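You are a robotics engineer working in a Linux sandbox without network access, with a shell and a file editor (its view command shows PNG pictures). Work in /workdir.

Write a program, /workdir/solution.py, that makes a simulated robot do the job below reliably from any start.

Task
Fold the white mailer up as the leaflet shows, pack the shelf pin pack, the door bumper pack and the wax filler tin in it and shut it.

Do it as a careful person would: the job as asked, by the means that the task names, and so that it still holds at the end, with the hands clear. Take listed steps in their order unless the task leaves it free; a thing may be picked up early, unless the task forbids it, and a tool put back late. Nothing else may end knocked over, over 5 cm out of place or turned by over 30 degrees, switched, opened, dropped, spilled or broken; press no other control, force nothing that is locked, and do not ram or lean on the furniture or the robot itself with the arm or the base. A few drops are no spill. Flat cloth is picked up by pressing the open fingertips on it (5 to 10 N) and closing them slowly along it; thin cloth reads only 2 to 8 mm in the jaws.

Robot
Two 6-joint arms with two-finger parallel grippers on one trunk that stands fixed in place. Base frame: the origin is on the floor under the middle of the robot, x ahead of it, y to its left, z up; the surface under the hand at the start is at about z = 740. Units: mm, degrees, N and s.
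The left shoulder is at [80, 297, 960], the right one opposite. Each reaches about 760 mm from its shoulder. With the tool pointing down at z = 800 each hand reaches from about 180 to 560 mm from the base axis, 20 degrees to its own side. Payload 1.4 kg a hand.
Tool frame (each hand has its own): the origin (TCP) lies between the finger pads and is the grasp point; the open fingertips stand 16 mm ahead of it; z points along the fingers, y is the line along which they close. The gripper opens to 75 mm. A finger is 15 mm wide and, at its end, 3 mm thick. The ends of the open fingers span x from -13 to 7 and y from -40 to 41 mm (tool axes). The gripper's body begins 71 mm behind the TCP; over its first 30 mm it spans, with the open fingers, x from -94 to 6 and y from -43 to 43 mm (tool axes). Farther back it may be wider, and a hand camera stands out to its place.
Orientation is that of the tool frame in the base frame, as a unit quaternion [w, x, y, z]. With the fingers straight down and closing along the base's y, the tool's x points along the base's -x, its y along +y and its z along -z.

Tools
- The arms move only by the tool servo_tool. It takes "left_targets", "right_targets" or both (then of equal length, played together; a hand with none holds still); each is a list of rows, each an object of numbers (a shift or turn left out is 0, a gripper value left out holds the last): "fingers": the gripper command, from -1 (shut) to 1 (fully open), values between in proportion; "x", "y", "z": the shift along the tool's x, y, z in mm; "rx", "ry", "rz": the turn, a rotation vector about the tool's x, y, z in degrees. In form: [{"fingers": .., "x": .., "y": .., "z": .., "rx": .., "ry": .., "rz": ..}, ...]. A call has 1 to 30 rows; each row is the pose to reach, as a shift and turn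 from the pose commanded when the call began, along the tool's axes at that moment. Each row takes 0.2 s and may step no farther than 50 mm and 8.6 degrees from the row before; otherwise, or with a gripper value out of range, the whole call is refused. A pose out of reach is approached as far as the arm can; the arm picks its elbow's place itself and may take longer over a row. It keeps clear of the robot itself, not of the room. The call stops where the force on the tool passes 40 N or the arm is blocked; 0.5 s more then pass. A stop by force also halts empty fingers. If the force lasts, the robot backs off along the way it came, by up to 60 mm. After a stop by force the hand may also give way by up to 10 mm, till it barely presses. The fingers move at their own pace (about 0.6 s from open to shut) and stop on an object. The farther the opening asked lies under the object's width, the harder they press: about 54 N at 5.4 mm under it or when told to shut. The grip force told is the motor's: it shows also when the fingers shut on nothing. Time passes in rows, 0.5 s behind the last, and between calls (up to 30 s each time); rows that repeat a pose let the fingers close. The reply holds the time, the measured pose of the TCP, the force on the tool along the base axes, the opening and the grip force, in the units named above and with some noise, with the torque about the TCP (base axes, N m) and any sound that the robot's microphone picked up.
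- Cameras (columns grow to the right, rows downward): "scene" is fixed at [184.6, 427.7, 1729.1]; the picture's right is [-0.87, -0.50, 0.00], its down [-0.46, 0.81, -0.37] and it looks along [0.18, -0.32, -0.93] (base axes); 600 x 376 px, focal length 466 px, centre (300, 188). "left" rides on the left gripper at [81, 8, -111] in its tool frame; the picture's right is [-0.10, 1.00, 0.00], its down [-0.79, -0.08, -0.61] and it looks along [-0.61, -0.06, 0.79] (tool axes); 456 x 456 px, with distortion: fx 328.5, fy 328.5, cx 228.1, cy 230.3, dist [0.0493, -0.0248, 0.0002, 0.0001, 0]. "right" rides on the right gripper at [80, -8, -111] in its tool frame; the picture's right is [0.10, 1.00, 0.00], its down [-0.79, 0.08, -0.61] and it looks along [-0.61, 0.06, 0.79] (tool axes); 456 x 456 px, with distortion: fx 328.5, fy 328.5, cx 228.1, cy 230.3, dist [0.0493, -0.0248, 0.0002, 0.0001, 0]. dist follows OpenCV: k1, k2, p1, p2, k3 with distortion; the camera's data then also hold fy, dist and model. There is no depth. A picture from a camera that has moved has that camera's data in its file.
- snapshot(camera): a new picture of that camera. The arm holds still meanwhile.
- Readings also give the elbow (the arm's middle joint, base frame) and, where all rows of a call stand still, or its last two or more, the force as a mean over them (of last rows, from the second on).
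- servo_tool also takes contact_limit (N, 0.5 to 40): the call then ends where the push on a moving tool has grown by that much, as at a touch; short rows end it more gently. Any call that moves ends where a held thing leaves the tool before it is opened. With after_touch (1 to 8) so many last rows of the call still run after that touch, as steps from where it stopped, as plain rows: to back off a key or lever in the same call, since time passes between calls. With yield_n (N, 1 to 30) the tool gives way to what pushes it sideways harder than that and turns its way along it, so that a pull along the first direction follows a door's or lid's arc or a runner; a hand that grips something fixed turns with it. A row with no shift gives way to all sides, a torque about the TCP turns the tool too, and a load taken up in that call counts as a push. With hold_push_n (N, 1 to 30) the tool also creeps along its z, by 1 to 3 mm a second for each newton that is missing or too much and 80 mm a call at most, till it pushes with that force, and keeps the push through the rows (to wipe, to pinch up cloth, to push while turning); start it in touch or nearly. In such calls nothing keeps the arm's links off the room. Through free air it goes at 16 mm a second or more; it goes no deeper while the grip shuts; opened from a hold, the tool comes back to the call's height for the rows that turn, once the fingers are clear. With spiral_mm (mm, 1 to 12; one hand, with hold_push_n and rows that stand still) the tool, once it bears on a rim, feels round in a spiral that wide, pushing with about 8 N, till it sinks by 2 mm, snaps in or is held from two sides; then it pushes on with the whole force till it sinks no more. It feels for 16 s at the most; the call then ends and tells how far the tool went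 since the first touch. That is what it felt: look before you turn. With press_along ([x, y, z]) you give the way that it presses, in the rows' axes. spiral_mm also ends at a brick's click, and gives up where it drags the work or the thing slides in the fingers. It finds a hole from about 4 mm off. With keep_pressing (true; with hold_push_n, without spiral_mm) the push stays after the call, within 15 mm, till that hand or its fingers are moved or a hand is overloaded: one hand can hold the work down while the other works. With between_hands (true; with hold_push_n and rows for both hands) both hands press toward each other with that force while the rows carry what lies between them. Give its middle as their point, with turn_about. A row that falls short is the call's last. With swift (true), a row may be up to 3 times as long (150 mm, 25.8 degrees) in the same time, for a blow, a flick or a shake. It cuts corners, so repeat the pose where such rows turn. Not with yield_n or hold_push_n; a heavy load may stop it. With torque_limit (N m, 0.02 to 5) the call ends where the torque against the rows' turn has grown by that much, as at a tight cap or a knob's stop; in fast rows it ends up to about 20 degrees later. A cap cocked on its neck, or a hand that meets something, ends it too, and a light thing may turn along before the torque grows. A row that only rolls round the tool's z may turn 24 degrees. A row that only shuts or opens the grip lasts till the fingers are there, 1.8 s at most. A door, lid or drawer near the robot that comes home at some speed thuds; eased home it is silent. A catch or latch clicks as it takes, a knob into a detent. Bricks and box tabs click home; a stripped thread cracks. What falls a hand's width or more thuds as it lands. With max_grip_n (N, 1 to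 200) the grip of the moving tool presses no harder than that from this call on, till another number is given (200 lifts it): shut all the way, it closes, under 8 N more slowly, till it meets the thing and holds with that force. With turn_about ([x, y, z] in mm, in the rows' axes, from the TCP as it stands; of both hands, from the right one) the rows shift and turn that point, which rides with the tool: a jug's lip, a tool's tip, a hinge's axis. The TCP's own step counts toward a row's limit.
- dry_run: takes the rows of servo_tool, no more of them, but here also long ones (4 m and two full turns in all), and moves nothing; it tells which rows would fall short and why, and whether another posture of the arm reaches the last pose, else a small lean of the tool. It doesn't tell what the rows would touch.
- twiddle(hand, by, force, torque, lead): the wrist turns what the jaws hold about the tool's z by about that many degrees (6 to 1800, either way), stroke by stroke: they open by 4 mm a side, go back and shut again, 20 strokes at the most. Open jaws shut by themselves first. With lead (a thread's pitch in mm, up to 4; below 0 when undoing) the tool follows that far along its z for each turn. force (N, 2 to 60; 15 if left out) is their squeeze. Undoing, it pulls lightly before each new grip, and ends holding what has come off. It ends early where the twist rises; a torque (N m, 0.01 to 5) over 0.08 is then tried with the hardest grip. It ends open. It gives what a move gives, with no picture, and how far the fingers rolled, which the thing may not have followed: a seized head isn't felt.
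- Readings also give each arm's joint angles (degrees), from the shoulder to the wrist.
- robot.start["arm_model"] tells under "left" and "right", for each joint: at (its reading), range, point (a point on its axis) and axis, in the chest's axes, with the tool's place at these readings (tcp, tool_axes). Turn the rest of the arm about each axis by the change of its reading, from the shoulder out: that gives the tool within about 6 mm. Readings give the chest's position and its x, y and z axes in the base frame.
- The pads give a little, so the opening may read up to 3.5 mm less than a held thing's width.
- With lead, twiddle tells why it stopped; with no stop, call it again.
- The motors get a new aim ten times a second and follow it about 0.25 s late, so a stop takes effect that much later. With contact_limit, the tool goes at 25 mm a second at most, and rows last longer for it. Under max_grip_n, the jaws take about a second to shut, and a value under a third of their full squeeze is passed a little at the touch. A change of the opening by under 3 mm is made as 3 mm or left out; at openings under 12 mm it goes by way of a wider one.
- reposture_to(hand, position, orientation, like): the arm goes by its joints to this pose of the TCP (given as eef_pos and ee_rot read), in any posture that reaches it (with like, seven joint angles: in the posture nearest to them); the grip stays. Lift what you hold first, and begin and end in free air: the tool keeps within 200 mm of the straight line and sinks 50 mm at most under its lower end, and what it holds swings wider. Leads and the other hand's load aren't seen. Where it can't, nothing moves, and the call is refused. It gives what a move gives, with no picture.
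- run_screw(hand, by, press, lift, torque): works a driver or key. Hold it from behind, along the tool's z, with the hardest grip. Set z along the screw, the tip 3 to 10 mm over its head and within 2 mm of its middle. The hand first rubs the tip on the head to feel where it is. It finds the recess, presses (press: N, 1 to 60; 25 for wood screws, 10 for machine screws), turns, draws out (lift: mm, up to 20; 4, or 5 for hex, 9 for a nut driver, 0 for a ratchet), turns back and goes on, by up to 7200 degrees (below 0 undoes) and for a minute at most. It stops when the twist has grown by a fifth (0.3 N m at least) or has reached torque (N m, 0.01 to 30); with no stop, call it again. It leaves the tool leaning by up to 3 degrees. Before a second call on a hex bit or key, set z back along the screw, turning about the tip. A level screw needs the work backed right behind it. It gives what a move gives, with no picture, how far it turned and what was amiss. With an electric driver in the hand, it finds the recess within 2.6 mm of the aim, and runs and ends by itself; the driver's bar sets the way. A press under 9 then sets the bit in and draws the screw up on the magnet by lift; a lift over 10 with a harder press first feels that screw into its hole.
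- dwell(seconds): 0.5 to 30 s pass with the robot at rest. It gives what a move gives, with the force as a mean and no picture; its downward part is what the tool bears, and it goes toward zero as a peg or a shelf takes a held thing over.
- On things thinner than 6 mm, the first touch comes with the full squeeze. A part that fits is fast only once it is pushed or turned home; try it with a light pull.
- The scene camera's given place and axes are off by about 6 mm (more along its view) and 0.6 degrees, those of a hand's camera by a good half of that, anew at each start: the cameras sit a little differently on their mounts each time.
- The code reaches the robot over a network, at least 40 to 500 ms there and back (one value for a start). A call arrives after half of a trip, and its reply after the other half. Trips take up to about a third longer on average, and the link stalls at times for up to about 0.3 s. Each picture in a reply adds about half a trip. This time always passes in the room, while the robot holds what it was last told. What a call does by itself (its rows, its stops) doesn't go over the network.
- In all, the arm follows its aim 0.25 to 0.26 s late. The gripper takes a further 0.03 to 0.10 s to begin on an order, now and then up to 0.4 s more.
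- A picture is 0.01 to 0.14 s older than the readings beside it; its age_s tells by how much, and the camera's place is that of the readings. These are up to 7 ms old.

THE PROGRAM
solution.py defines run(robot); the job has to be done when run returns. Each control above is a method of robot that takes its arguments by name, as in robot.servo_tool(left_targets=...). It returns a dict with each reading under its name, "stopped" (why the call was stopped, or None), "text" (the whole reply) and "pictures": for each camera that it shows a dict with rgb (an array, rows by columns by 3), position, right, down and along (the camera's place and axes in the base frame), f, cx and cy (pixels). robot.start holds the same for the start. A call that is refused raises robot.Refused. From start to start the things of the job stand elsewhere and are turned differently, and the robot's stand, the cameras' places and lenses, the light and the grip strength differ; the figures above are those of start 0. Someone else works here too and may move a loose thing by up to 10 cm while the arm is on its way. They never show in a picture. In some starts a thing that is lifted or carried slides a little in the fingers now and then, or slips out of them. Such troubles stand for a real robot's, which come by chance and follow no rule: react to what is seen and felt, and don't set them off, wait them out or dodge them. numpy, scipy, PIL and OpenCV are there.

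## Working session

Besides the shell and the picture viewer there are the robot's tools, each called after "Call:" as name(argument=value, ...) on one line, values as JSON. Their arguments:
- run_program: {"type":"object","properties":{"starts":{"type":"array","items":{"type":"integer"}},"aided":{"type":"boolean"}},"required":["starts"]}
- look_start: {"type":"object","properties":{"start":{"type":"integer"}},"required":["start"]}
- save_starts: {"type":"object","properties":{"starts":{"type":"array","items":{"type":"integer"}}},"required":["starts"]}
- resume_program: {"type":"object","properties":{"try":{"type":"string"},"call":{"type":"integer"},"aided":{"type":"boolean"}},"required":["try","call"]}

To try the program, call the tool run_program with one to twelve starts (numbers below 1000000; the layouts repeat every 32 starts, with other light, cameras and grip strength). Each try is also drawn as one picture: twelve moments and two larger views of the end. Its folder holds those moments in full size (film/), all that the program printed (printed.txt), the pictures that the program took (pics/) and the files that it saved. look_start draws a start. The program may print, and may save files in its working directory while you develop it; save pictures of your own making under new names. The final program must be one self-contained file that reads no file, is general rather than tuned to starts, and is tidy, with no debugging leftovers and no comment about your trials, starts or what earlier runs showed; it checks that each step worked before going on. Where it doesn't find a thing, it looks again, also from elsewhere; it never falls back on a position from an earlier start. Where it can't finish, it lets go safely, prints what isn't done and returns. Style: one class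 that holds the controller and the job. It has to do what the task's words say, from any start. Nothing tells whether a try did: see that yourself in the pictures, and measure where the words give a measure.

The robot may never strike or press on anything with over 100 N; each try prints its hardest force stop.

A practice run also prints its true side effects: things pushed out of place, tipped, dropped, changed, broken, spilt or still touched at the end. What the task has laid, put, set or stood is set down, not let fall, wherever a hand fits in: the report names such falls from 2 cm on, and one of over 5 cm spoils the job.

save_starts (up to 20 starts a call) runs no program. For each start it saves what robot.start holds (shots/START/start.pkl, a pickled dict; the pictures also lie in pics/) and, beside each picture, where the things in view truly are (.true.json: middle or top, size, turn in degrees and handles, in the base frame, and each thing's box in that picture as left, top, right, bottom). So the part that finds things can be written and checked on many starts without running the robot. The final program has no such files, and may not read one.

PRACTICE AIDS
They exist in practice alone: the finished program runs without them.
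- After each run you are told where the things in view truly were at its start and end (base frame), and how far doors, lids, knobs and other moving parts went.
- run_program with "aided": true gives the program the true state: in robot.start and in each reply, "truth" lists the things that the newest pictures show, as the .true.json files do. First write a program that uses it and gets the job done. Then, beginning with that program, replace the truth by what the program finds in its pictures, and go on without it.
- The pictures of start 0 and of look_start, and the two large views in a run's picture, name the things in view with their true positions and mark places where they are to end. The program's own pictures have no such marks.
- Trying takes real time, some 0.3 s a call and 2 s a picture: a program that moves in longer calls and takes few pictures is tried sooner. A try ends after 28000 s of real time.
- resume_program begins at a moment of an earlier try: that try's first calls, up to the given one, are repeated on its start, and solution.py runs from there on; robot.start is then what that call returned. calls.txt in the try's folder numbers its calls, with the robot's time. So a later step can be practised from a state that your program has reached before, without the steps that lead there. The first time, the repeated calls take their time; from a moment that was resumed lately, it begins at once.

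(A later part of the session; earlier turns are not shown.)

```bash
cd /workdir && ls && wc -l src/*.py && cat mk.py && cat ed.py
```

```text
__pycache__
b.sh
chk.py
ctl.py
dry.pkl
ed.py
edge.pkl
ex
geo.py
hit.pkl
k.pkl
kin.py
last.sh
lay.py
lib.py
log.py
log.txt
mk.py
mk.sh
montage.py
off.py
pics
rp.py
rs.py
runs
shots
sim.py
simall.sh
solution.py
src
src_049
src_050
src_051
src_052
st.py
start0
sumlog.py
t1.py
t10.py
t11.py
t12.py
t13.py
t14.py
t15.py
t16.py
t17.py
t18.py
t19.py
t2.py
t20.py
t21.py
t22.py
t3.py
t4.py
t5.py
t6.py
t7.py
t8.py
t9.py
tail.py
v
vis0.py
  213 src/a_math.py
  128 src/a_sight.py
  268 src/b_motion.py
  356 src/c_vision.py
  444 src/d_steps.py
   88 src/dev.py
  152 src/e_pack.py
  166 src/f_lid.py
 1815 total
# mk.py [first [until [try [statename]]]] [-v]: build dev solution.py ; -v = no fixing by truth
import sys,glob,pickle,os
a=[x for x in sys.argv[1:] if x[:1]!='-']+['']*4
src=''.join(open(f).read() for f in sorted(glob.glob('src/[a-f]_*.py')))
st=None
if a[2]:
    d=glob.glob(f'runs/{a[2]}*')[0]; st=pickle.load(open(d+'/states.pkl','rb'))[a[3] or a[0]]; print('resume',os.path.basename(d),'call',pickle.loads(st)['n'])
open('solution.py','w').write(src+f'\nSTATE={st!r}\nFIRST={a[0]!r} or Job.STEPS[0]\nUNTIL={a[1]!r}\nFIX=False\n'+open('src/dev.py').read()+''.join(open(f'ex/{x[2:]}.py').read() for x in sys.argv if x[:2]=='-x'))
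A,B,C,D,E,F,V=['/workdir/src/'+x for x in('a_math.py','b_motion.py','c_vision.py','d_steps.py','e_pack.py','f_lid.py','dev.py')]
def sub(f,a,b):
    s=open(f).read(); assert s.count(a)==1,(f,s.count(a),a); open(f,'w').write(s.replace(a,b))
def cut(f,a,b,new):
    s=open(f).read(); assert s.count(a)==1,(f,a); i=s.index(a); k=s.index(b,i) if b else len(s); open(f,'w').write(s[:i]+new+s[k:])
```

```bash
cd /workdir && cat src/a_math.py
```

```text
"""Folds a roll-end mailer from its flat blank, packs three things in it and shuts it.

Units are mm, degrees and N. The box frame stands on the table under the middle of the
mailer's floor, with +y toward the lid; its +x side is called right. A hinge frame has x
along the unfolded flap, y along the crease and z toward the inside of the box.
"""
import re
from contextlib import suppress
from itertools import product
from types import SimpleNamespace

import cv2
import numpy as np
from scipy.spatial.transform import Rotation

L, R = 'left', 'right'
SIGN = {L: 1, R: -1}
TABLE = 740.0
TIP = np.array([2.5, 0.0, 16.0])                    # middle between the fingertips, tool frame
PALM = np.array([6.0, 0.0, -71.0])                  # front edge of the gripper's body
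LIMITS = np.array([[-148, 173], [-88, 118], [2, 175], [-88, 88], [2, 178], [-118, 118]], float)
BACKLASH = np.array([0.14, 0.05, 0, 0.05, 0.08, 0.05])   # how far each joint trails its motor ...
STICTION = np.array([0.38, 0.9, 0.7, 0.5, 0.28, 0.42]) + BACKLASH      # ... and its aim
GEARING = np.array([0.993] * 5 + [1])                    # degrees that a joint turns for each that is read
HOME = np.array([20, 40, 70, 60, 90, 0.0])               # a posture in the middle of the work
STIFFNESS = np.array([80.0, 80, 80, 10, 10, 10])         # N m per radian
DOWN = np.diag([-1.0, 1, -1])
PINS, BUMPERS, TIN = 'shelf pin pack', 'door bumper pack', 'wax filler tin'
SIZES = {PINS: (45, 70, 18), BUMPERS: (42, 60, 17), TIN: (48, 48, 18)}
HUES = {PINS: (133, 15), BUMPERS: (309, 19), TIN: (220, 22)}     # direction of log(red, blue over green), and leeway
BERTHS = {PINS: (-42, 0, -90, (28, 32), -9),        # place in the box, the hand's heading there, how far it may
          BUMPERS: (28, -19, 0, (18, 36), -3),      # lean that way, and its tilt away from the nearest wall
          TIN: (36, 29, -90, (40, 40), 3)}


def sin(a):
    return np.sin(np.radians(a))


def cos(a):
    return np.cos(np.radians(a))


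def wrap(a):
    return (a + 180) % 360 - 180


def norm(v):
    return np.linalg.norm(v, axis=-1)


def heading(v):
    return np.degrees(np.arctan2(v[1], v[0]))


def pose(rot=np.eye(3), p=(0, 0, 0)):
    T = np.eye(4)
    T[:3, :3], T[:3, 3] = rot, p
    return T


def shift(x=0, y=0, z=0):
    return pose(p=(x, y, z))


def rx(a):
    return pose([[1, 0, 0], [0, cos(a), -sin(a)], [0, sin(a), cos(a)]])


def ry(a):
    return pose([[cos(a), 0, sin(a)], [0, 1, 0], [-sin(a), 0, cos(a)]])


def rz(a):
    return pose([[cos(a), -sin(a), 0], [sin(a), cos(a), 0], [0, 0, 1]])


def turn(v):
    return pose(Rotation.from_rotvec(np.radians(v)).as_matrix())


def awry(error):
    """The pose for a shift and a turn, given as six numbers."""
    return shift(*error[:3]) @ turn(error[3:6])


def turn_of(T):
    return np.degrees(Rotation.from_matrix(T[:3, :3]).as_rotvec())


def inv(T):
    return pose(T[:3, :3].T, -T[:3, :3].T @ T[:3, 3])


def apply(T, p):
    return np.asarray(p, float) @ T[:3, :3].T + T[:3, 3]


def blend(A, B, t):
    """The tool pose a share t of the way from A to B, with the fingertips going straight."""
    T = A @ turn(t * turn_of(inv(A) @ B))
    return shift(*((1 - t) * apply(A, TIP) + t * apply(B, TIP) - apply(T, TIP))) @ T


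def flat(x, y, yaw):
    return shift(x, y, TABLE) @ rz(yaw)


def unflat(T):
    return np.array([T[0, 3], T[1, 3], heading(T[:3, 0])])


def tool(camera, lean=0, toward=0):
    """Tool pose with the fingertips at the origin, pointing down, the camera at heading
    `camera`; its body then leans by `lean` to the heading `toward`."""
    return rz(toward) @ ry(lean) @ rz(camera - toward - 180) @ pose(DOWN) @ shift(*-TIP)


def links(hand, q):
    """Frames of the six joints and of the tool."""
    s = SIGN[hand]
    steps = [shift(60, 300 * s, 960) @ rz(-s * q[0]), shift(20) @ ry(q[1]),
             shift(z=264) @ ry(q[2] - 90), shift(245, 0, 60) @ ry(q[3] - 90),
             shift(z=-74) @ rx(s * (q[4] - 90)), rz(s * q[5]) @ pose(DOWN), shift(44, 0, 166.3)]
    frames = [steps[0]]
    for step in steps[1:]:
        frames.append(frames[-1] @ step)
    return frames


def forward(hand, q):
    return links(hand, q)[-1]


def inverse(hand, T):
    """Joint angles for a tool pose, and how much room is left till the arm is stretched out."""
    s = SIGN[hand]
    w = apply(T, [-44, 0, -166.3]) - [60, 300 * s, 960]
    azimuth = heading(w)
    local = rz(-azimuth) @ T
    yaw = np.degrees(np.arcsin(np.clip(local[1, 2], -1, 1)))
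    pitch = heading([-local[2, 2], -local[0, 2]])
    roll = heading((rx(-yaw) @ ry(-pitch) @ local @ pose(DOWN))[:3, 0])
    out, up = norm(w[:2]) - 20 + 74 * sin(pitch), w[2] + 74 * cos(pitch)
    upper, fore, span = 264, np.hypot(245, 60), np.hypot(out, up)
    inner = np.clip((upper ** 2 + span ** 2 - fore ** 2) / (2 * upper * span), -1, 1)
    bend = np.clip((span ** 2 - upper ** 2 - fore ** 2) / (2 * upper * fore), -1, 1)
    shoulder = heading([up, out]) - np.degrees(np.arccos(inner))
    elbow = np.degrees(np.arccos(bend)) + heading([245, 60])
    q = np.array([-s * azimuth, shoulder, elbow, pitch - shoulder - elbow + 180, 90 + s * yaw, s * roll])
    return q, (upper + fore - span) / 2


def jacobian(hand, q, point):
    """Metres that a point of the tool moves per radian of each joint."""
    s, F = SIGN[hand], links(hand, q)
    axes = [-s * F[0][:3, 2], F[1][:3, 1], F[2][:3, 1], F[3][:3, 1], s * F[4][:3, 0], -s * F[5][:3, 2]]
    return np.cross(axes, apply(F[6], point) - [f[:3, 3] for f in F[:6]]).T / 1000


def spheres(hand, F):
    """Middles and radii of balls that roughly cover the hand, its camera and the forearm with link frames F."""
    middles = list(apply(F[6], [[0, 0, 0], [81, 8 * SIGN[hand], -111], [-44, 0, -60], [-44, 0, -120]]))
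    middles += [F[4][:3, 3], F[3][:3, 3], (F[2][:3, 3] + F[3][:3, 3]) / 2]
    return np.array(middles), np.array([20, 30, 62, 55, 48, 45, 45])


def headroom(T):
    """How high the gripper's body and its camera stay over the table."""
    corners = [(x, y, -71) for x in (-94, 6) for y in (-43, 43)] + [(102, y, z) for y in (-29, 29) for z in (-99, -129)]
    return apply(T, corners)[:, 2].min() - TABLE


def clearance(q):
    """Least gap between the two arms, and between either and the robot's own bench or shoulders."""
    balls = [spheres(hand, links(hand, angles)) for hand, angles in q.items()]
    gaps = [(np.hypot(np.maximum(p[:, 0] - 165, 0), np.maximum(p[:, 2] - 845, 0)) - r).min() for p, r in balls]
    gaps += [(np.hypot(p[:4, 0] - 60, abs(p[:4, 1]) - 300) - r[:4] - 55).min() for p, r in balls]
    if len(balls) == 2:
        (a, ra), (b, rb) = balls
        gaps.append((norm(a[:, None] - b) - ra[:, None] - rb).min())
    return min(gaps)


def build_panels():
    """name: (parent, hinge frame in the parent's frame, outline in its own frame)."""
    def mirrored(half):
        return half + [(x, -y) for x, y in half[::-1]]

    def sided(points, s):
        return [(x, s * y) for x, y in points][::s]

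    ear = [(0, 2.6), (55.9, 3.4), (55.9, 46.7), (31.5, 60.2), (0, 62.4)]
    wing = [(0, 1.6), (18.7, 7.6), (28.7, 15.6), (38.7, 27.1), (55.5, 52.8), (55.5, 92.8), (0, 112.6)]
    panels = {
        'floor': (None, shift(z=1.5), mirrored([(-93.2, -61.5), (93.2, -61.5)])),
        'front': ('floor', shift(y=-61.5) @ rz(-90),
                  mirrored([(0, -90), (64.3, -90), (64.3, -11.2), (56.4, -7.9), (53.1, -0.1)])),
        'back': ('floor', shift(y=61.5) @ rz(90), mirrored([(0, -90), (64.9, -90)])),
        'lid': ('back', shift(64.9), mirrored([(0, -81.3), (119.9, -81.3)])),
        'tuck': ('lid', shift(119.9), mirrored([(0, -77), (36.7, -76.2), (51, -70.3), (56.9, -56)]))}
    for side, s in ((R, 1), (L, -1)):
        panels[side + ' outer'] = ('floor', shift(93.2 * s) @ rz(90 - 90 * s), mirrored([(0, -62.7), (65, -62.7)]))
        panels[side + ' top'] = (side + ' outer', shift(65), mirrored([(0, -58.7), (6.8, -58.7)]))
        panels[side + ' inner'] = (side + ' top', shift(6.8), mirrored([(0, -58.6), (61.5, -55.7)]))
        panels[side + ' front ear'] = ('front', shift(y=90 * s) @ rz(90 * s), sided(ear, -s))
        panels[side + ' back ear'] = ('back', shift(y=-90 * s) @ rz(-90 * s), sided(ear, s))
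        panels[side + ' wing'] = ('lid', shift(y=-81.3 * s) @ rz(-90 * s), sided(wing, s))
    return panels


PANELS = build_panels()
```

```bash
cd /workdir && cat src/b_motion.py
```

```text
class Job:
    def __init__(self, robot):
        self.robot = robot
        self.reply = robot.start
        self.bracket = {h: inv(self.read(h)) @ self.given(robot.start['pictures'][h]) for h in SIGN}
        self.error = {'scene': np.zeros(6), L: np.zeros(18), R: np.zeros(18)}   # of camera, joints and shoulder
        self.stand = {h: self.footing(h) for h in SIGN}
        self.sent = {h: self.read(h) for h in SIGN}       # the pose that the robot was last told
        self.q = {h: self.joints(h) for h in SIGN}        # the joint angles last aimed at
        self.way = {h: np.zeros(6) for h in SIGN}         # the way that each joint last went
        self.trim = {h: np.zeros(6) for h in SIGN}
        self.force = {h: np.zeros(3) for h in SIGN}       # what each hand is to press with ...
        self.contact = {h: TIP for h in SIGN}             # ... at this point of the tool
        self.gap = {h: 75.0 for h in SIGN}
        self.told = dict.fromkeys(SIGN)                   # the opening that the robot was last told
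        self.heard = ''
        self.bench = (385, 170, -90)                      # where both hands reach the mailer best
        self.box = flat(*self.bench)
        self.angle = dict.fromkeys(PANELS, 0.0)
        self.doubt = {}                                   # how far off the angle of each bent flap may be
        self.things = {}                                  # name: (x, y, yaw) of what is still to be packed
        self.load = None                                  # the thing in the right hand and the pose that took it
        self.near = self.far = self.left = self.right = 0     # how far the table is known to be free

    # ---------------------------------------------------------------- arms

    def read(self, hand):
        w, x, y, z = self.reply[hand + '_ee_rot']
        return pose(Rotation.from_quat([x, y, z, w]).as_matrix(), self.reply[hand + '_eef_pos'])

    def joints(self, hand, read=None):
        """The joint angles behind the play in the gears, for a pose as the motors tell it."""
        q = inverse(hand, self.read(hand) if read is None else read)[0]
        return q - BACKLASH * np.clip(2 * (inverse(hand, self.sent[hand])[0] - q) / STICTION, -1, 1)

    def footing(self, hand):
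        """Where the arm truly stands. Its errors are counted about the tool's home, as they cancel there."""
        told, bent = (forward(hand, HOME + offset)[:3, 3] for offset in (0, self.error[hand][6:12]))
        return shift(*told) @ awry(self.error[hand][12:]) @ ry(-0.65) @ shift(*-bent)

    def limbs(self, hand, q):
        """True frames of the joints and of the tool."""
        return self.stand[hand] @ links(hand, HOME + GEARING * (q - HOME) + self.error[hand][6:12])

    def place(self, hand, q):
        return self.limbs(hand, q)[-1]

    def reach(self, hand, T):
        """Joint angles that truly give a tool pose, and how much room is left to any limit of the arm."""
        q, room = inverse(hand, inv(self.stand[hand]) @ T)
        q = HOME + (q - HOME - self.error[hand][6:12]) / GEARING
        return q, min(room, (q - LIMITS[:, 0]).min(), (LIMITS[:, 1] - q).min())

    def actual(self, hand):
        return self.place(hand, self.joints(hand))

    def aim(self, hand):
        return self.place(hand, self.q[hand])

    def opening(self, hand):
        return self.reply[hand + '_finger_gap']

    def solve(self, hand, T):
        """Joint angles for a tool pose. At the edge of the reach the tool leans a little about its fingertips."""
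        tip = apply(T, TIP)
        pivot = shift(*tip) @ rz(heading(tip[:2] - (60, 300 * SIGN[hand])))
        for lean in sorted(range(-14, 15), key=abs):
            q, room = self.reach(hand, pivot @ ry(lean) @ inv(pivot) @ T)
            if room >= 1:
                return q
        raise Trouble(f'the {hand} hand cannot reach {tip.round()}')

    def choose(self, hand, options, poses, room=6, over=0):
        """The first option whose poses the hand reaches with room to spare and with its body
        that much over the table, else the roomiest."""
        return max(options, key=lambda option: min(
            room, *(min(self.reach(hand, T)[1], headroom(T) - over) for T in poses(*option))))

    def play(self, paths, gaps=None, forces=None, **options):
        """Runs paths of joint angles. The aims lead the soft joints by their friction
        and by what it takes to press with the wanted force."""
        aims, fingers = {}, {}
        for hand, path in paths.items():
            before = self.force[hand]
            after = np.array((forces or {}).get(hand, before), float)
            aims[hand] = [inverse(hand, self.sent[hand])[0]]
            for i, q in enumerate(path):
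                last = self.force[hand]
                self.force[hand] = before + (after - before) * min(1, (i + 1) / np.clip(len(path) - 1, 1, 3))
                self.way[hand] = np.clip(self.way[hand] + (q - self.q[hand]) / 0.2, -1, 1)
                self.q[hand] = q
                J = jacobian(hand, q, self.contact[hand])
                give = np.degrees(np.r_[self.force[hand] @ J[:, :3], min(last, self.force[hand], key=norm) @ J[:, 3:]] / STIFFNESS)
                aim = q + STICTION * self.way[hand] + self.trim[hand] + give
                for _ in range(20 if norm(give) else 0):  # the robot takes no aim in its bench or far from the tool
                    far = norm((forward(hand, aim) - forward(hand, q))[:3, 3]) > 128
                    if not far and clearance({hand: aim}) > 4:
                        break
                    aim -= give / 20 * np.repeat([far, 1], 3)
                aims[hand].append(np.clip(aim, LIMITS[:, 0] + 1, LIMITS[:, 1] - 1))
            wanted = (gaps or {}).get(hand)
            fingers[hand] = np.broadcast_to(self.gap[hand] if wanted is None else wanted, len(path))
            self.gap[hand] = fingers[hand][-1]
        self.stream([{h: (forward(h, aims[h][i + 1]), fingers[h][i]) for h in paths}
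                     for i in range(len(path))], options)

    def stream(self, rows, options):
        """Sends rows of {hand: (pose, opening)} in as many calls as it takes. A stop makes both
        hands forget their aims; after a harmless one they take them up again."""
        idle = {h: (self.sent[h], self.gap[h]) for h in SIGN if h not in rows[0]}
        for _ in range(40):
            fine, before = [], self.sent
            for row in rows:
                steps = [inv(before[h]) @ T for h, (T, _) in row.items()]
                n = int(max(max(norm(D[:3, 3]) / 45, norm(turn_of(D)) / 8.2) for D in steps)) + 1
                fine += [{h: (blend(before[h], T, (i + 1) / n), gap) for h, (T, gap) in row.items()} for i in range(n)]
                before = {h: T for h, (T, _) in row.items()}
            targets = {}
            for row in fine[:30]:
                for hand, (T, gap) in row.items():
                    D = inv(self.sent[hand]) @ T
                    values = dict(zip(('x', 'y', 'z', 'rx', 'ry', 'rz'), map(float, [*D[:3, 3], *turn_of(D)])))
                    if hand not in idle and (gap != self.told[hand] or 'max_grip_n' in options):
                        values['fingers'], self.told[hand] = float(np.clip(gap / 37.5 - 1, -1, 1)), gap
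                    targets.setdefault(hand + '_targets', []).append(values)
            self.reply = self.robot.servo_tool(**targets, **options)
            self.heard += self.reply.get('heard', '')
            stopped = self.reply['stopped']
            short = [key for key in self.reply if 'out of reach' in key]
            done = min(30, len(fine))
            self.sent.update({hand: T for hand, (T, _) in fine[done - 1].items()})
            lost = [hand for hand in SIGN if stopped or any(hand in key for key in short)]
            self.sent.update({hand: self.read(hand) for hand in lost})
            self.told.update(dict.fromkeys(lost))
            if short or (stopped and 'left the tool' not in stopped):
                for hand in lost:
                    self.q[hand], self.force[hand] = self.joints(hand), np.zeros(3)
                raise Trouble(stopped or f'{short[0]}: {self.reply[short[0]]}')
            rows = fine[done:]
            if stopped:
                found = re.search(r'row (\d+)', stopped)
                rows = [{**idle, **row} for row in fine[min(int(found[1]) if found else done, len(fine) - 1):]]
                options = {key: value for key, value in options.items() if key != 'max_grip_n'}
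            if not rows:
                return
        raise Trouble('a move does not come to its end')

    def move_both(self, goals, gaps=None, forces=None, step=30, swing=6, by_joints=False, wait=0, **options):
        """Leads each hand through its list of poses; an opening may be given for each pose."""
        gaps = gaps or {}
        paths, fingers = {h: [] for h in goals}, {h: [] for h in goals}
        at, opening = {h: self.aim(h) for h in goals}, dict(self.gap)
        for k in range(len(next(iter(goals.values())))):
            def between(h, t):
                if by_joints:
                    return self.place(h, (1 - t) * self.reach(h, at[h])[0] + t * self.solve(h, goals[h][k]))
                return blend(at[h], goals[h][k], t)

            parts = [inv(between(h, i / 4)) @ between(h, (i + 1) / 4) for h in goals for i in range(4)]
            n = int(4 * max(max(norm(D[:3, 3]) / step, norm(turn_of(D)) / swing) for D in parts) - 1e-3) + 1
            for h in goals:
                paths[h] += [self.solve(h, between(h, (i + 1) / n)) for i in range(n)]
                if np.ndim(gaps.get(h)):
                    fingers[h] += list(np.linspace(opening[h], gaps[h][k], n + 1)[1:])
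                    opening[h] = gaps[h][k]
                else:
                    fingers[h] += [self.gap[h] if gaps.get(h) is None else gaps[h]] * n
                at[h] = goals[h][k]
        self.play({h: p + p[-1:] * wait for h, p in paths.items()},
                  {h: f + f[-1:] * wait for h, f in fingers.items()}, forces, **options)

    def move(self, hand, poses, gap=None, force=None, **options):
        self.move_both({hand: poses if isinstance(poses, list) else [poses]}, {hand: gap},
                       None if force is None else {hand: force}, **options)

    def press(self, hand, down, rows=4):
        self.play({hand: [self.q[hand]] * rows}, forces={hand: (0, 0, -down)})

    def fingers(self, hand, gap, rows=2, **options):
        self.play({hand: [self.q[hand]] * rows}, {hand: gap}, **options)

    def dwell(self, seconds):
        """A crease that is held for a while keeps more of its bend."""
        self.reply = self.robot.dwell(seconds=seconds)
        self.heard += self.reply.get('heard', '')

    def grip(self, hand, newtons):
        """Shuts the fingers where they are and tells the opening."""
        self.fingers(hand, 0, rows=4, max_grip_n=newtons)
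        return self.opening(hand)

    def settle(self, hand):
        """Works off what is left of the hand's error in free air."""
        for _ in range(2):
            if norm(apply(self.actual(hand), TIP) - apply(self.aim(hand), TIP)) < 1.2:
                return
            error = self.q[hand] - self.joints(hand)
            slack = inverse(hand, self.sent[hand])[0] - self.joints(hand)
            self.way[hand] = np.where(abs(error) > 0.08, np.sign(error), np.clip(slack / STICTION, -1, 1))
            self.trim[hand] += np.where(error * slack > 0, np.clip(slack - STICTION * self.way[hand], -1, 1)
                                        * (abs(slack) > STICTION), 0)
            self.play({hand: [self.q[hand]]})

    def relax(self, hand):
        """Aims the hand at where it is, so that it no longer strains at what it touches."""
        self.q[hand], self.way[hand], self.trim[hand] = self.joints(hand), np.zeros(6), np.zeros(6)
        self.play({hand: [self.q[hand]] * 2}, forces={hand: (0, 0, 0)})

    def close_in(self, goals, most):
        """Moves the aims on by what the loaded fingertips fall short of their goals."""
        for _ in range(2):
            lag = {h: apply(T, TIP) - apply(self.actual(h), TIP) for h, T in goals.items()}
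            self.move_both({h: [shift(*np.clip(lag[h], -np.array(most), most)) @ self.aim(h)] for h in goals}, step=8, wait=1)

    def raised(self, T, height):
        return shift(z=max(0, TABLE + height - apply(T, TIP)[2])) @ T

    def travel(self, goals, gaps=None, height=100, **options):
        """Takes hands up to a height, across and down to their goals; round by their own
        sides where the direct way is too narrow."""
        for hand in goals:
            self.trim[hand], self.contact[hand] = np.zeros(6), TIP
        if any(norm(self.force[h]) or apply(self.aim(h), TIP)[2] < TABLE + height - 5 for h in goals):
            self.move_both({h: [self.raised(self.aim(h), height)] for h in goals}, forces={h: (0, 0, 0) for h in goals})
        stops = {h: [self.raised(T, height), T] for h, T in goals.items()}
        over = {h: self.solve(h, stops[h][0]) for h in goals}
        room = [clearance({**self.q, **{h: (1 - t) * self.q[h] + t * over[h] for h in goals}}) for t in np.linspace(0, 1, 15)]
        if min(room) < min(room[0], room[-1], 8) - 3:
            stops = {h: [self.aside(h)] + stops[h] for h in goals}
        self.move_both(stops, gaps, step=42, swing=8, by_joints=True, **options)

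    def aside(self, hand):
        return shift(270, 400 * SIGN[hand], TABLE + 200) @ tool(180)

    def park(self, *hands, height=100):
        self.travel({h: self.aside(h) for h in hands}, height=height)

    # ---------------------------------------------------------------- the mailer's geometry

    def hinge(self, name, angle=None, box=None):
        """Frame of a panel's crease."""
        parent, frame, _ = PANELS[name]
        if parent is None:
            return (self.box if box is None else box) @ frame
        return self.panel(parent, angle, box) @ frame

    def panel(self, name, angle=None, box=None):
        return self.hinge(name, angle, box) @ ry(-(angle or self.angle)[name])

    def touches(self, hand, postures, margin):
        """Whether an arm comes that near to a raised flap in any of these postures."""
        balls = [spheres(hand, self.limbs(hand, q)) for q in postures]
        middles, radii = np.vstack([p for p, _ in balls]), np.hstack([r + margin for _, r in balls])
        for name, (_, _, outline) in PANELS.items():
            frame = self.panel(name)
            p = apply(inv(frame), middles)
            beyond = np.maximum(0, np.maximum(np.min(outline, 0) - p[:, :2], p[:, :2] - np.max(outline, 0)))
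            if frame[2, 2] < 0.99 and (np.hypot(norm(beyond), p[:, 2]) < radii).any():
                return True
        return False

    def across(self, H, x, z, tilt, along=0, lean=0, aside=0):
        """Tool pose that closes across the crease H. The point `aside` from the middle of the
        fingertips toward the crease's parent lies at (x, z), and `along` farther from the robot
        than the crease's origin. The body tilts over the parent and leans toward the robot."""
        away = np.sign(H[0, 1] - H[1, 1] / 3)
        return H @ shift(x, along * away, z) @ ry(-tilt) @ shift(aside) @ tool(-90 * away, lean, -90 * away)
```

```bash
cd /workdir && cat src/a_sight.py; cat src/f_lid.py
```

```text
NAMES = list(PANELS)
WOBBLE = np.array([0.7, 0.7, 0.7, 0.12, 0.12, 0.12])       # how far a camera may be off in any one picture


def lineage(name):
    """A panel and all that it hangs on."""
    return [name] + lineage(PANELS[name][0]) if name else []


def unfolded(name):
    """A panel's frame in the flat blank."""
    return unfolded(PANELS[name][0]) @ PANELS[name][1] if name else np.eye(4)


def build_blank():
    """A map of the flat blank that holds each panel's number, and points along the panels' rims:
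    the number, the place, the outward direction and whether the card is cut there."""
    chart, rims = np.full((900, 1000), -1, np.int32), []
    outlines = [(k, apply(unfolded(name), np.c_[o, np.zeros(len(o))])) for k, (name, (_, _, o)) in enumerate(PANELS.items())]
    slots = [(0, np.array([(x + a, y + b, 1.5) for a, b in ((-2.1, -12.2), (-2.1, 12.2), (2.1, 12.2), (2.1, -12.2))]))
             for x in (-85.9, 85.9) for y in (-32.2, 32.2)]
    for i, (k, outline) in enumerate(outlines + slots):
        cv2.fillPoly(chart, [(outline[:, :2] * 2 + (500, 270)).round().astype(np.int32)], k if i < len(outlines) else -1)
        sense = np.sign(cv2.contourArea(outline[:, :2].astype(np.float32), True)) * (1 if i < len(outlines) else -1)
        for a, b in zip(outline, np.roll(outline, -1, 0)):
            n = int(norm(b - a) / 5)
            rims += [(k, a + (b - a) * (j + 0.5) / n, sense * np.cross(b - a, (0, 0, 1)) / norm(b - a)) for j in range(n)]
    owner, place, outward = map(np.array, zip(*rims))
    return chart, SimpleNamespace(owner=owner, place=place, outward=outward, cut=charted(chart, place + outward) < 0)


def charted(chart, p):
    column, row = np.clip(p[..., 0] * 2 + 500.5, 0, 999), np.clip(p[..., 1] * 2 + 270.5, 0, 899)
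    return chart[row.astype(int), column.astype(int)]


CHART, RIMS = build_blank()
UNFOLD = np.array([inv(unfolded(name)) for name in NAMES])
CARRIES = {name: np.array([name in lineage(other) for other in NAMES]) for name in NAMES}


def unit(v):
    return v / np.maximum(norm(v), 1e-9)[..., None]


def dot(a, b):
    return (a * b).sum(-1)


def cuboid(xs, ys, zs):
    return list(product(xs, ys, zs))


def arm_parts(F, gap):
    """Corners of convex parts that cover the arm with link frames F, the fingers and their body last."""
    fingers = [cuboid((-3, 8), (s * (gap / 2 - 1), s * (gap / 2 + 4)), [17])
               + cuboid((-45, 8), (s * (gap / 2 - 1), s * (gap / 2 + 30)), [-71]) for s in (1, -1)]
    parts = [(1, cuboid((-45, 45), (-45, 45), (-60, 300))), (2, cuboid((-40, 275), (-36, 36), (0, 92))),
             (3, cuboid((-40, 85), (-38, 38), (-108, 30))), (6, cuboid((-82, -6), (-38, 38), (-200, -100))),
             (6, cuboid((0, 106), (-30, 30), (-135, -92))), (6, cuboid((-94, 9), (-55, 55), (-101, -62)))]
    return [apply(F[k], corners) for k, corners in parts + [(6, finger) for finger in fingers]]


def pixels(shot, camera, points):
    """Where points lie in a picture, and how far before the camera."""
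    p = apply(inv(camera), points)
    return p[..., :2] / np.maximum(p[..., 2:], 8) * shot.f + shot.centre, p[..., 2]


def pierce(frames, eye, points):
    """For each panel and point: how far before the point the line of sight meets that panel."""
    back = np.linalg.inv(frames)
    origin = back[:, None, :3, :3] @ eye + back[:, None, :3, 3] - (0, 0, 1.5)
    ray = (points - eye) @ back[:, :3, :3].transpose(0, 2, 1)
    t = -origin[..., 2] / np.where(abs(ray[..., 2]) < 1e-6, 1e-6, ray[..., 2])
    met = (charted(CHART, origin + t[..., None] * ray) == np.arange(len(frames))[:, None]) & (t > 0)
    return np.where(met, (1 - t) * norm(points - eye), -np.inf)


def visible_edges(frames, shot, camera):
    """Points of the mailer at which a picture should step from bright to dark: their panels, their
    places, and the pixels that each moves toward the dark side per mm in space."""
    eye, n = camera[:3, 3], len(RIMS.owner)
    owner, cut, side = np.tile(RIMS.owner, 2), np.tile(RIMS.cut, 2), np.repeat([1.0, -1.0], n)
    turned = frames[owner, :3, :3]
    place = dot(turned, np.tile(RIMS.place, (2, 1))[:, None]) + frames[owner, :3, 3]
    outward, face = dot(turned, np.tile(RIMS.outward, (2, 1))[:, None]), turned[:, :, 2] * side[:, None]
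    place += 1.5 * face * cut[:, None]
    uv, depth = pixels(shot, camera, place)
    across = unit(np.cross(place - eye, np.cross(face, outward)))
    band = cut & (dot(eye - place, outward) > 0) & (3 * abs(dot(across, face)) * shot.f > 1.5 * depth)
    across *= np.sign(dot(across, np.where(band[:, None], -face, outward)))[:, None]
    place += 1.5 * across * ~cut[:, None]
    keep = (band | (dot(eye - place, face) > 0)) & (depth > 30) & (uv > 0).all(1) & (uv < shot.size).all(1)
    owner, place, across, band, depth, cut = (a[keep] for a in (owner, place, across, band, depth, cut))
    hits = pierce(frames, eye, place + across * np.where(cut, 0.8, 2)[:, None])
    hits[owner, np.arange(len(owner))] = -np.inf
    keep = hits.max(0) < np.where(band, 3, -1e6)
    slope = across * (shot.f / depth / norm(across @ camera[:3, :2]))[:, None]
    return owner[keep], place[keep], slope[keep]


def steps_near(shot, uv, way, reach):
    """The four best steps from bright to dark along a line through each point: how many pixels
    off they lie, and how clear they are, from 0 to 1."""
    run = np.arange(-reach - 2, reach + 3)
    spots = (uv[:, None] + way[:, None] * run[:, None]).astype(np.float32)
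    aside = (way[:, None, ::-1] * (1.2, -1.2)).astype(np.float32)
    level = sum(cv2.remap(shot.light, spots + k * aside, None, cv2.INTER_LINEAR, borderMode=cv2.BORDER_REPLICATE)
                for k in (-1, 0, 1)) / 3
    fall = level[:, :-2] - level[:, 2:]
    before, here, after = fall[:, :-2], fall[:, 1:-1], fall[:, 2:]
    free = cv2.remap(shot.free, spots, None, cv2.INTER_NEAREST)[:, 2:-2]
    clear = np.clip((here - 0.04) / 0.2, 0, 1) * (here >= before) * (here > after) * free
    off = run[2:-2] + np.clip(0.5 * (before - after) / np.minimum(before - 2 * here + after, -1e-6), -0.5, 0.5)
    best = np.argsort(-clear * (1 + here / 10 - abs(off) / reach / 2), 1)[:, :4]
    return np.take_along_axis(off, best, 1), np.take_along_axis(clear, best, 1), free[:, reach] > 0


def room_at(place, outlines):
    """How far a place on the table lies from the nearest of some outlines."""
    return min(-cv2.pointPolygonTest(outline, (float(place[0]), float(place[1])), True) for outline in outlines)


class Trouble(Exception):
    """A step cannot be carried out or did not work."""



    # ---------------------------------------------------------------- shutting

    def pin(self, hand):
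        """Holds the box down with shut fingers laid on the front end of a side wall."""
        def at(rise=0.0):
            side = 90 + 105 * SIGN[hand]
            return self.box @ shift(-80 * SIGN[hand], -34, 69 + rise) @ tool(side + 80 * SIGN[hand], 58, side)

        self.approach(hand, lambda: at(14), 0, max_grip_n=20)
        self.move(hand, at(10))
        self.settle(hand)
        self.move(hand, at(), step=5)
        self.press(hand, 9)
        self.note('pinned', hand)

    def fold_wing(self, hand):
        name = hand + ' wing'

        def at(a, back=0.0):
            H = self.hinge(name)
            up = np.sign(H[2, 1])
            return H @ ry(-a) @ shift(36, up * 82) @ rx(-90 * up) @ tool(0, 38) @ shift(z=-back)

        self.approach(hand, lambda: at(self.angle[name], 45), 40, 185, name)
        self.move(hand, at(self.angle[name]), step=10)
        self.take(hand, 35)
        self.move(hand, [at(a) for a in np.linspace(self.angle[name], 153, 24)[1:]], swing=7, wait=1)
        self.note('over', hand)
        self.dwell(8)
        self.move(hand, [at(a) for a in np.linspace(153, 92, 10)[1:]], swing=7)
        self.let_go(hand, 24)
        self.bent(name, 89, 6)
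        self.look(hand)

    def step_wings(self):
        self.bent('lid', 0, 3)
        for hand, other in ((R, L), (L, R)):
            if self.angle[hand + ' wing'] >= 84:
                continue
            self.take_wall(hand)
            self.carry([hand], [{L: (378, 30, -95), R: (372, -12, -81)}[hand]])
            self.let_go(hand, 30, 40)
            self.move(hand, shift(0, 60 * SIGN[hand], 20) @ self.aim(hand))
            self.look(hand, doubt=8)
            self.pin(other)
            for _ in range(2):
                if self.angle[hand + ' wing'] < 84:
                    self.fold_wing(hand)
            if hand == R:
                self.park(R, L)

    def step_tuck(self):
        def at(lid, a, back=0.0, along=0):
            H = self.hinge('tuck', {**self.angle, 'lid': lid})
            return self.across(H, (38 + back) * cos(a), (38 + back) * sin(a), a - 90, along, 40)

        self.approach(L, lambda: at(self.angle['lid'], self.angle['tuck'], 14, -100), 50, height=215)
        lid, start = self.angle['lid'], self.angle['tuck']
        self.move(L, at(lid, start), step=14)
        self.take(L, 35)
        self.move(L, [at(*stage) for stage in np.linspace((lid, start), (-14, 90), 16)[1:]], wait=1)
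        self.note('over', L)
        self.dwell(7)
        self.move(L, [at(*stage) for stage in np.linspace((-14, 90), (3, 47), 7)[1:]])
        self.fingers(L, 30)
        self.move(L, at(3, 47, 28))
        self.bent('lid', 0, 4)
        self.bent('tuck', 46, 8)
        self.look(L, R)

    def jaws(self, lid, bend, depth, slack=0.0, reach=34):
        """Tool pose and opening with one fingertip on the tuck and the other behind the lid,
        `depth` under their crease."""
        near, far = apply(ry(-bend), (reach, 0, -1.5))[::2], np.array([-depth, -1.5 - slack])
        H = self.hinge('tuck', {**self.angle, 'lid': lid})
        return self.across(H, *near, heading(far - near), 0, 32, norm(far - near) / 2), norm(far - near)

    def step_lid(self):
        def follow(down, *stages):
            poses, gaps = zip(*(self.jaws(*stage) for stage in stages))
            self.move(L, list(poses), gap=list(gaps), force=(0, 0, -down), step=5, swing=3, wait=1)
            self.note(f'{stages[-1]}', L)

        lid, bend = self.angle['lid'], self.angle['tuck']
        first = (lid, bend, -34 * cos(bend), 12)
        T, gap = self.jaws(*first)
        self.move(L, [shift(-20, 0, 25) @ self.aim(L), shift(-50, 0, 40) @ T, shift(-20, 0, 32) @ T, shift(z=14) @ T], gap=gap, max_grip_n=40)
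        self.settle(L)
        follow(0, first, (14, bend + 8, -34 * cos(bend + 8), 11))
        follow(2, (18, 72, -10, 10), (18, 90, 0, 8), (18, 105, 11, 5), (18, 120, 23, 2), (18, 135, 35), (18, 140, 36))
        follow(2, (26, 132, 36), (36, 124, 36))
        self.travel({R: shift(0, -60, 30) @ self.aim(R)}, height=85)
        follow(3, (50, 118, 36), (62, 115, 36))
        follow(3, (74, 112, 36))
        T = self.aim(L)
        self.close_in({L: T}, (6, 6, 12))
        self.note('closed in', L)
        lead = self.aim(L) @ inv(T)

        def at(lid, tilt, gap):
            H = self.hinge('tuck', {**self.angle, 'lid': lid})
            return lead @ self.across(H, -36, -1.5, tilt - lid - 90, 0, 32, -gap / 2)

        self.move(L, [at(75, 25, 48), at(76, 10, 58)], gap=[48, 58], step=4, swing=3, wait=1)
        self.note('released', L)
        self.move(L, [at(82, 0, 58), at(90, 0, 58)], step=4, swing=3, wait=1)
        self.note('down', L)
        self.heard = ''
        for newtons in (7, 12, 20):
            self.press(L, newtons, 6)
            self.note(newtons, L)
            if self.heard:
                break
        self.move(L, shift(z=70) @ self.aim(L), force=(0, 0, 0), step=8)
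        self.dwell(3)
        self.bent('lid', 90, 5)
        self.bent('tuck', 88, 2)
        self.look(L, R)
        self.park(L, R)
        self.look()

    # ---------------------------------------------------------------- the job

    def withdraw(self):
        """Sets down or lets go of what the hands hold and takes them aside."""
        for hand in SIGN:
            with suppress(Trouble):
                self.relax(hand)
        if self.load and self.gap[R] == 0 and self.holds(self.load[0]):
            with suppress(Trouble):
                self.move(R, [self.raised(self.aim(R), 100), self.gate()], by_joints=True, step=24)
                self.put(*self.load, 55)
        self.load = None
        for hand in SIGN:
            if norm((self.aim(hand) - self.aside(hand))[:3, 3]) > 20:
                with suppress(Trouble):
                    self.let_go(hand, min(75, self.opening(hand) + 22))
                with suppress(Trouble):
                    self.move(hand, self.raised(self.aim(hand), 120))
                self.travel({hand: self.aside(hand)}, height=0)

    def recover(self):
        """Finds out anew how the mailer and the things lie."""
        self.withdraw()
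        if self.left:
            self.doubt = dict.fromkeys(self.doubt, 20)
            self.look(doubt=12)
            with suppress(Trouble):
                self.measure(L if self.box[1, 3] > 0 else R, *self.doubt)
            if self.things:
                self.find(*self.things)

    def attempt(self, step):
        """Carries out a step, anew if it meets with trouble."""
        for tries in range(1, 4):
            try:
                if tries > 1:
                    self.recover()
                return step()
            except Trouble as trouble:
                self.troubled(trouble)
                if tries == 3:
                    raise

    STEPS = ['calibrate', 'clear', 'turn', 'front', 'carry', 'front_ears', 'crease_sides', 'back_ears', 'left_side', 'right_side', 'pack', 'wings', 'tuck', 'lid']
```

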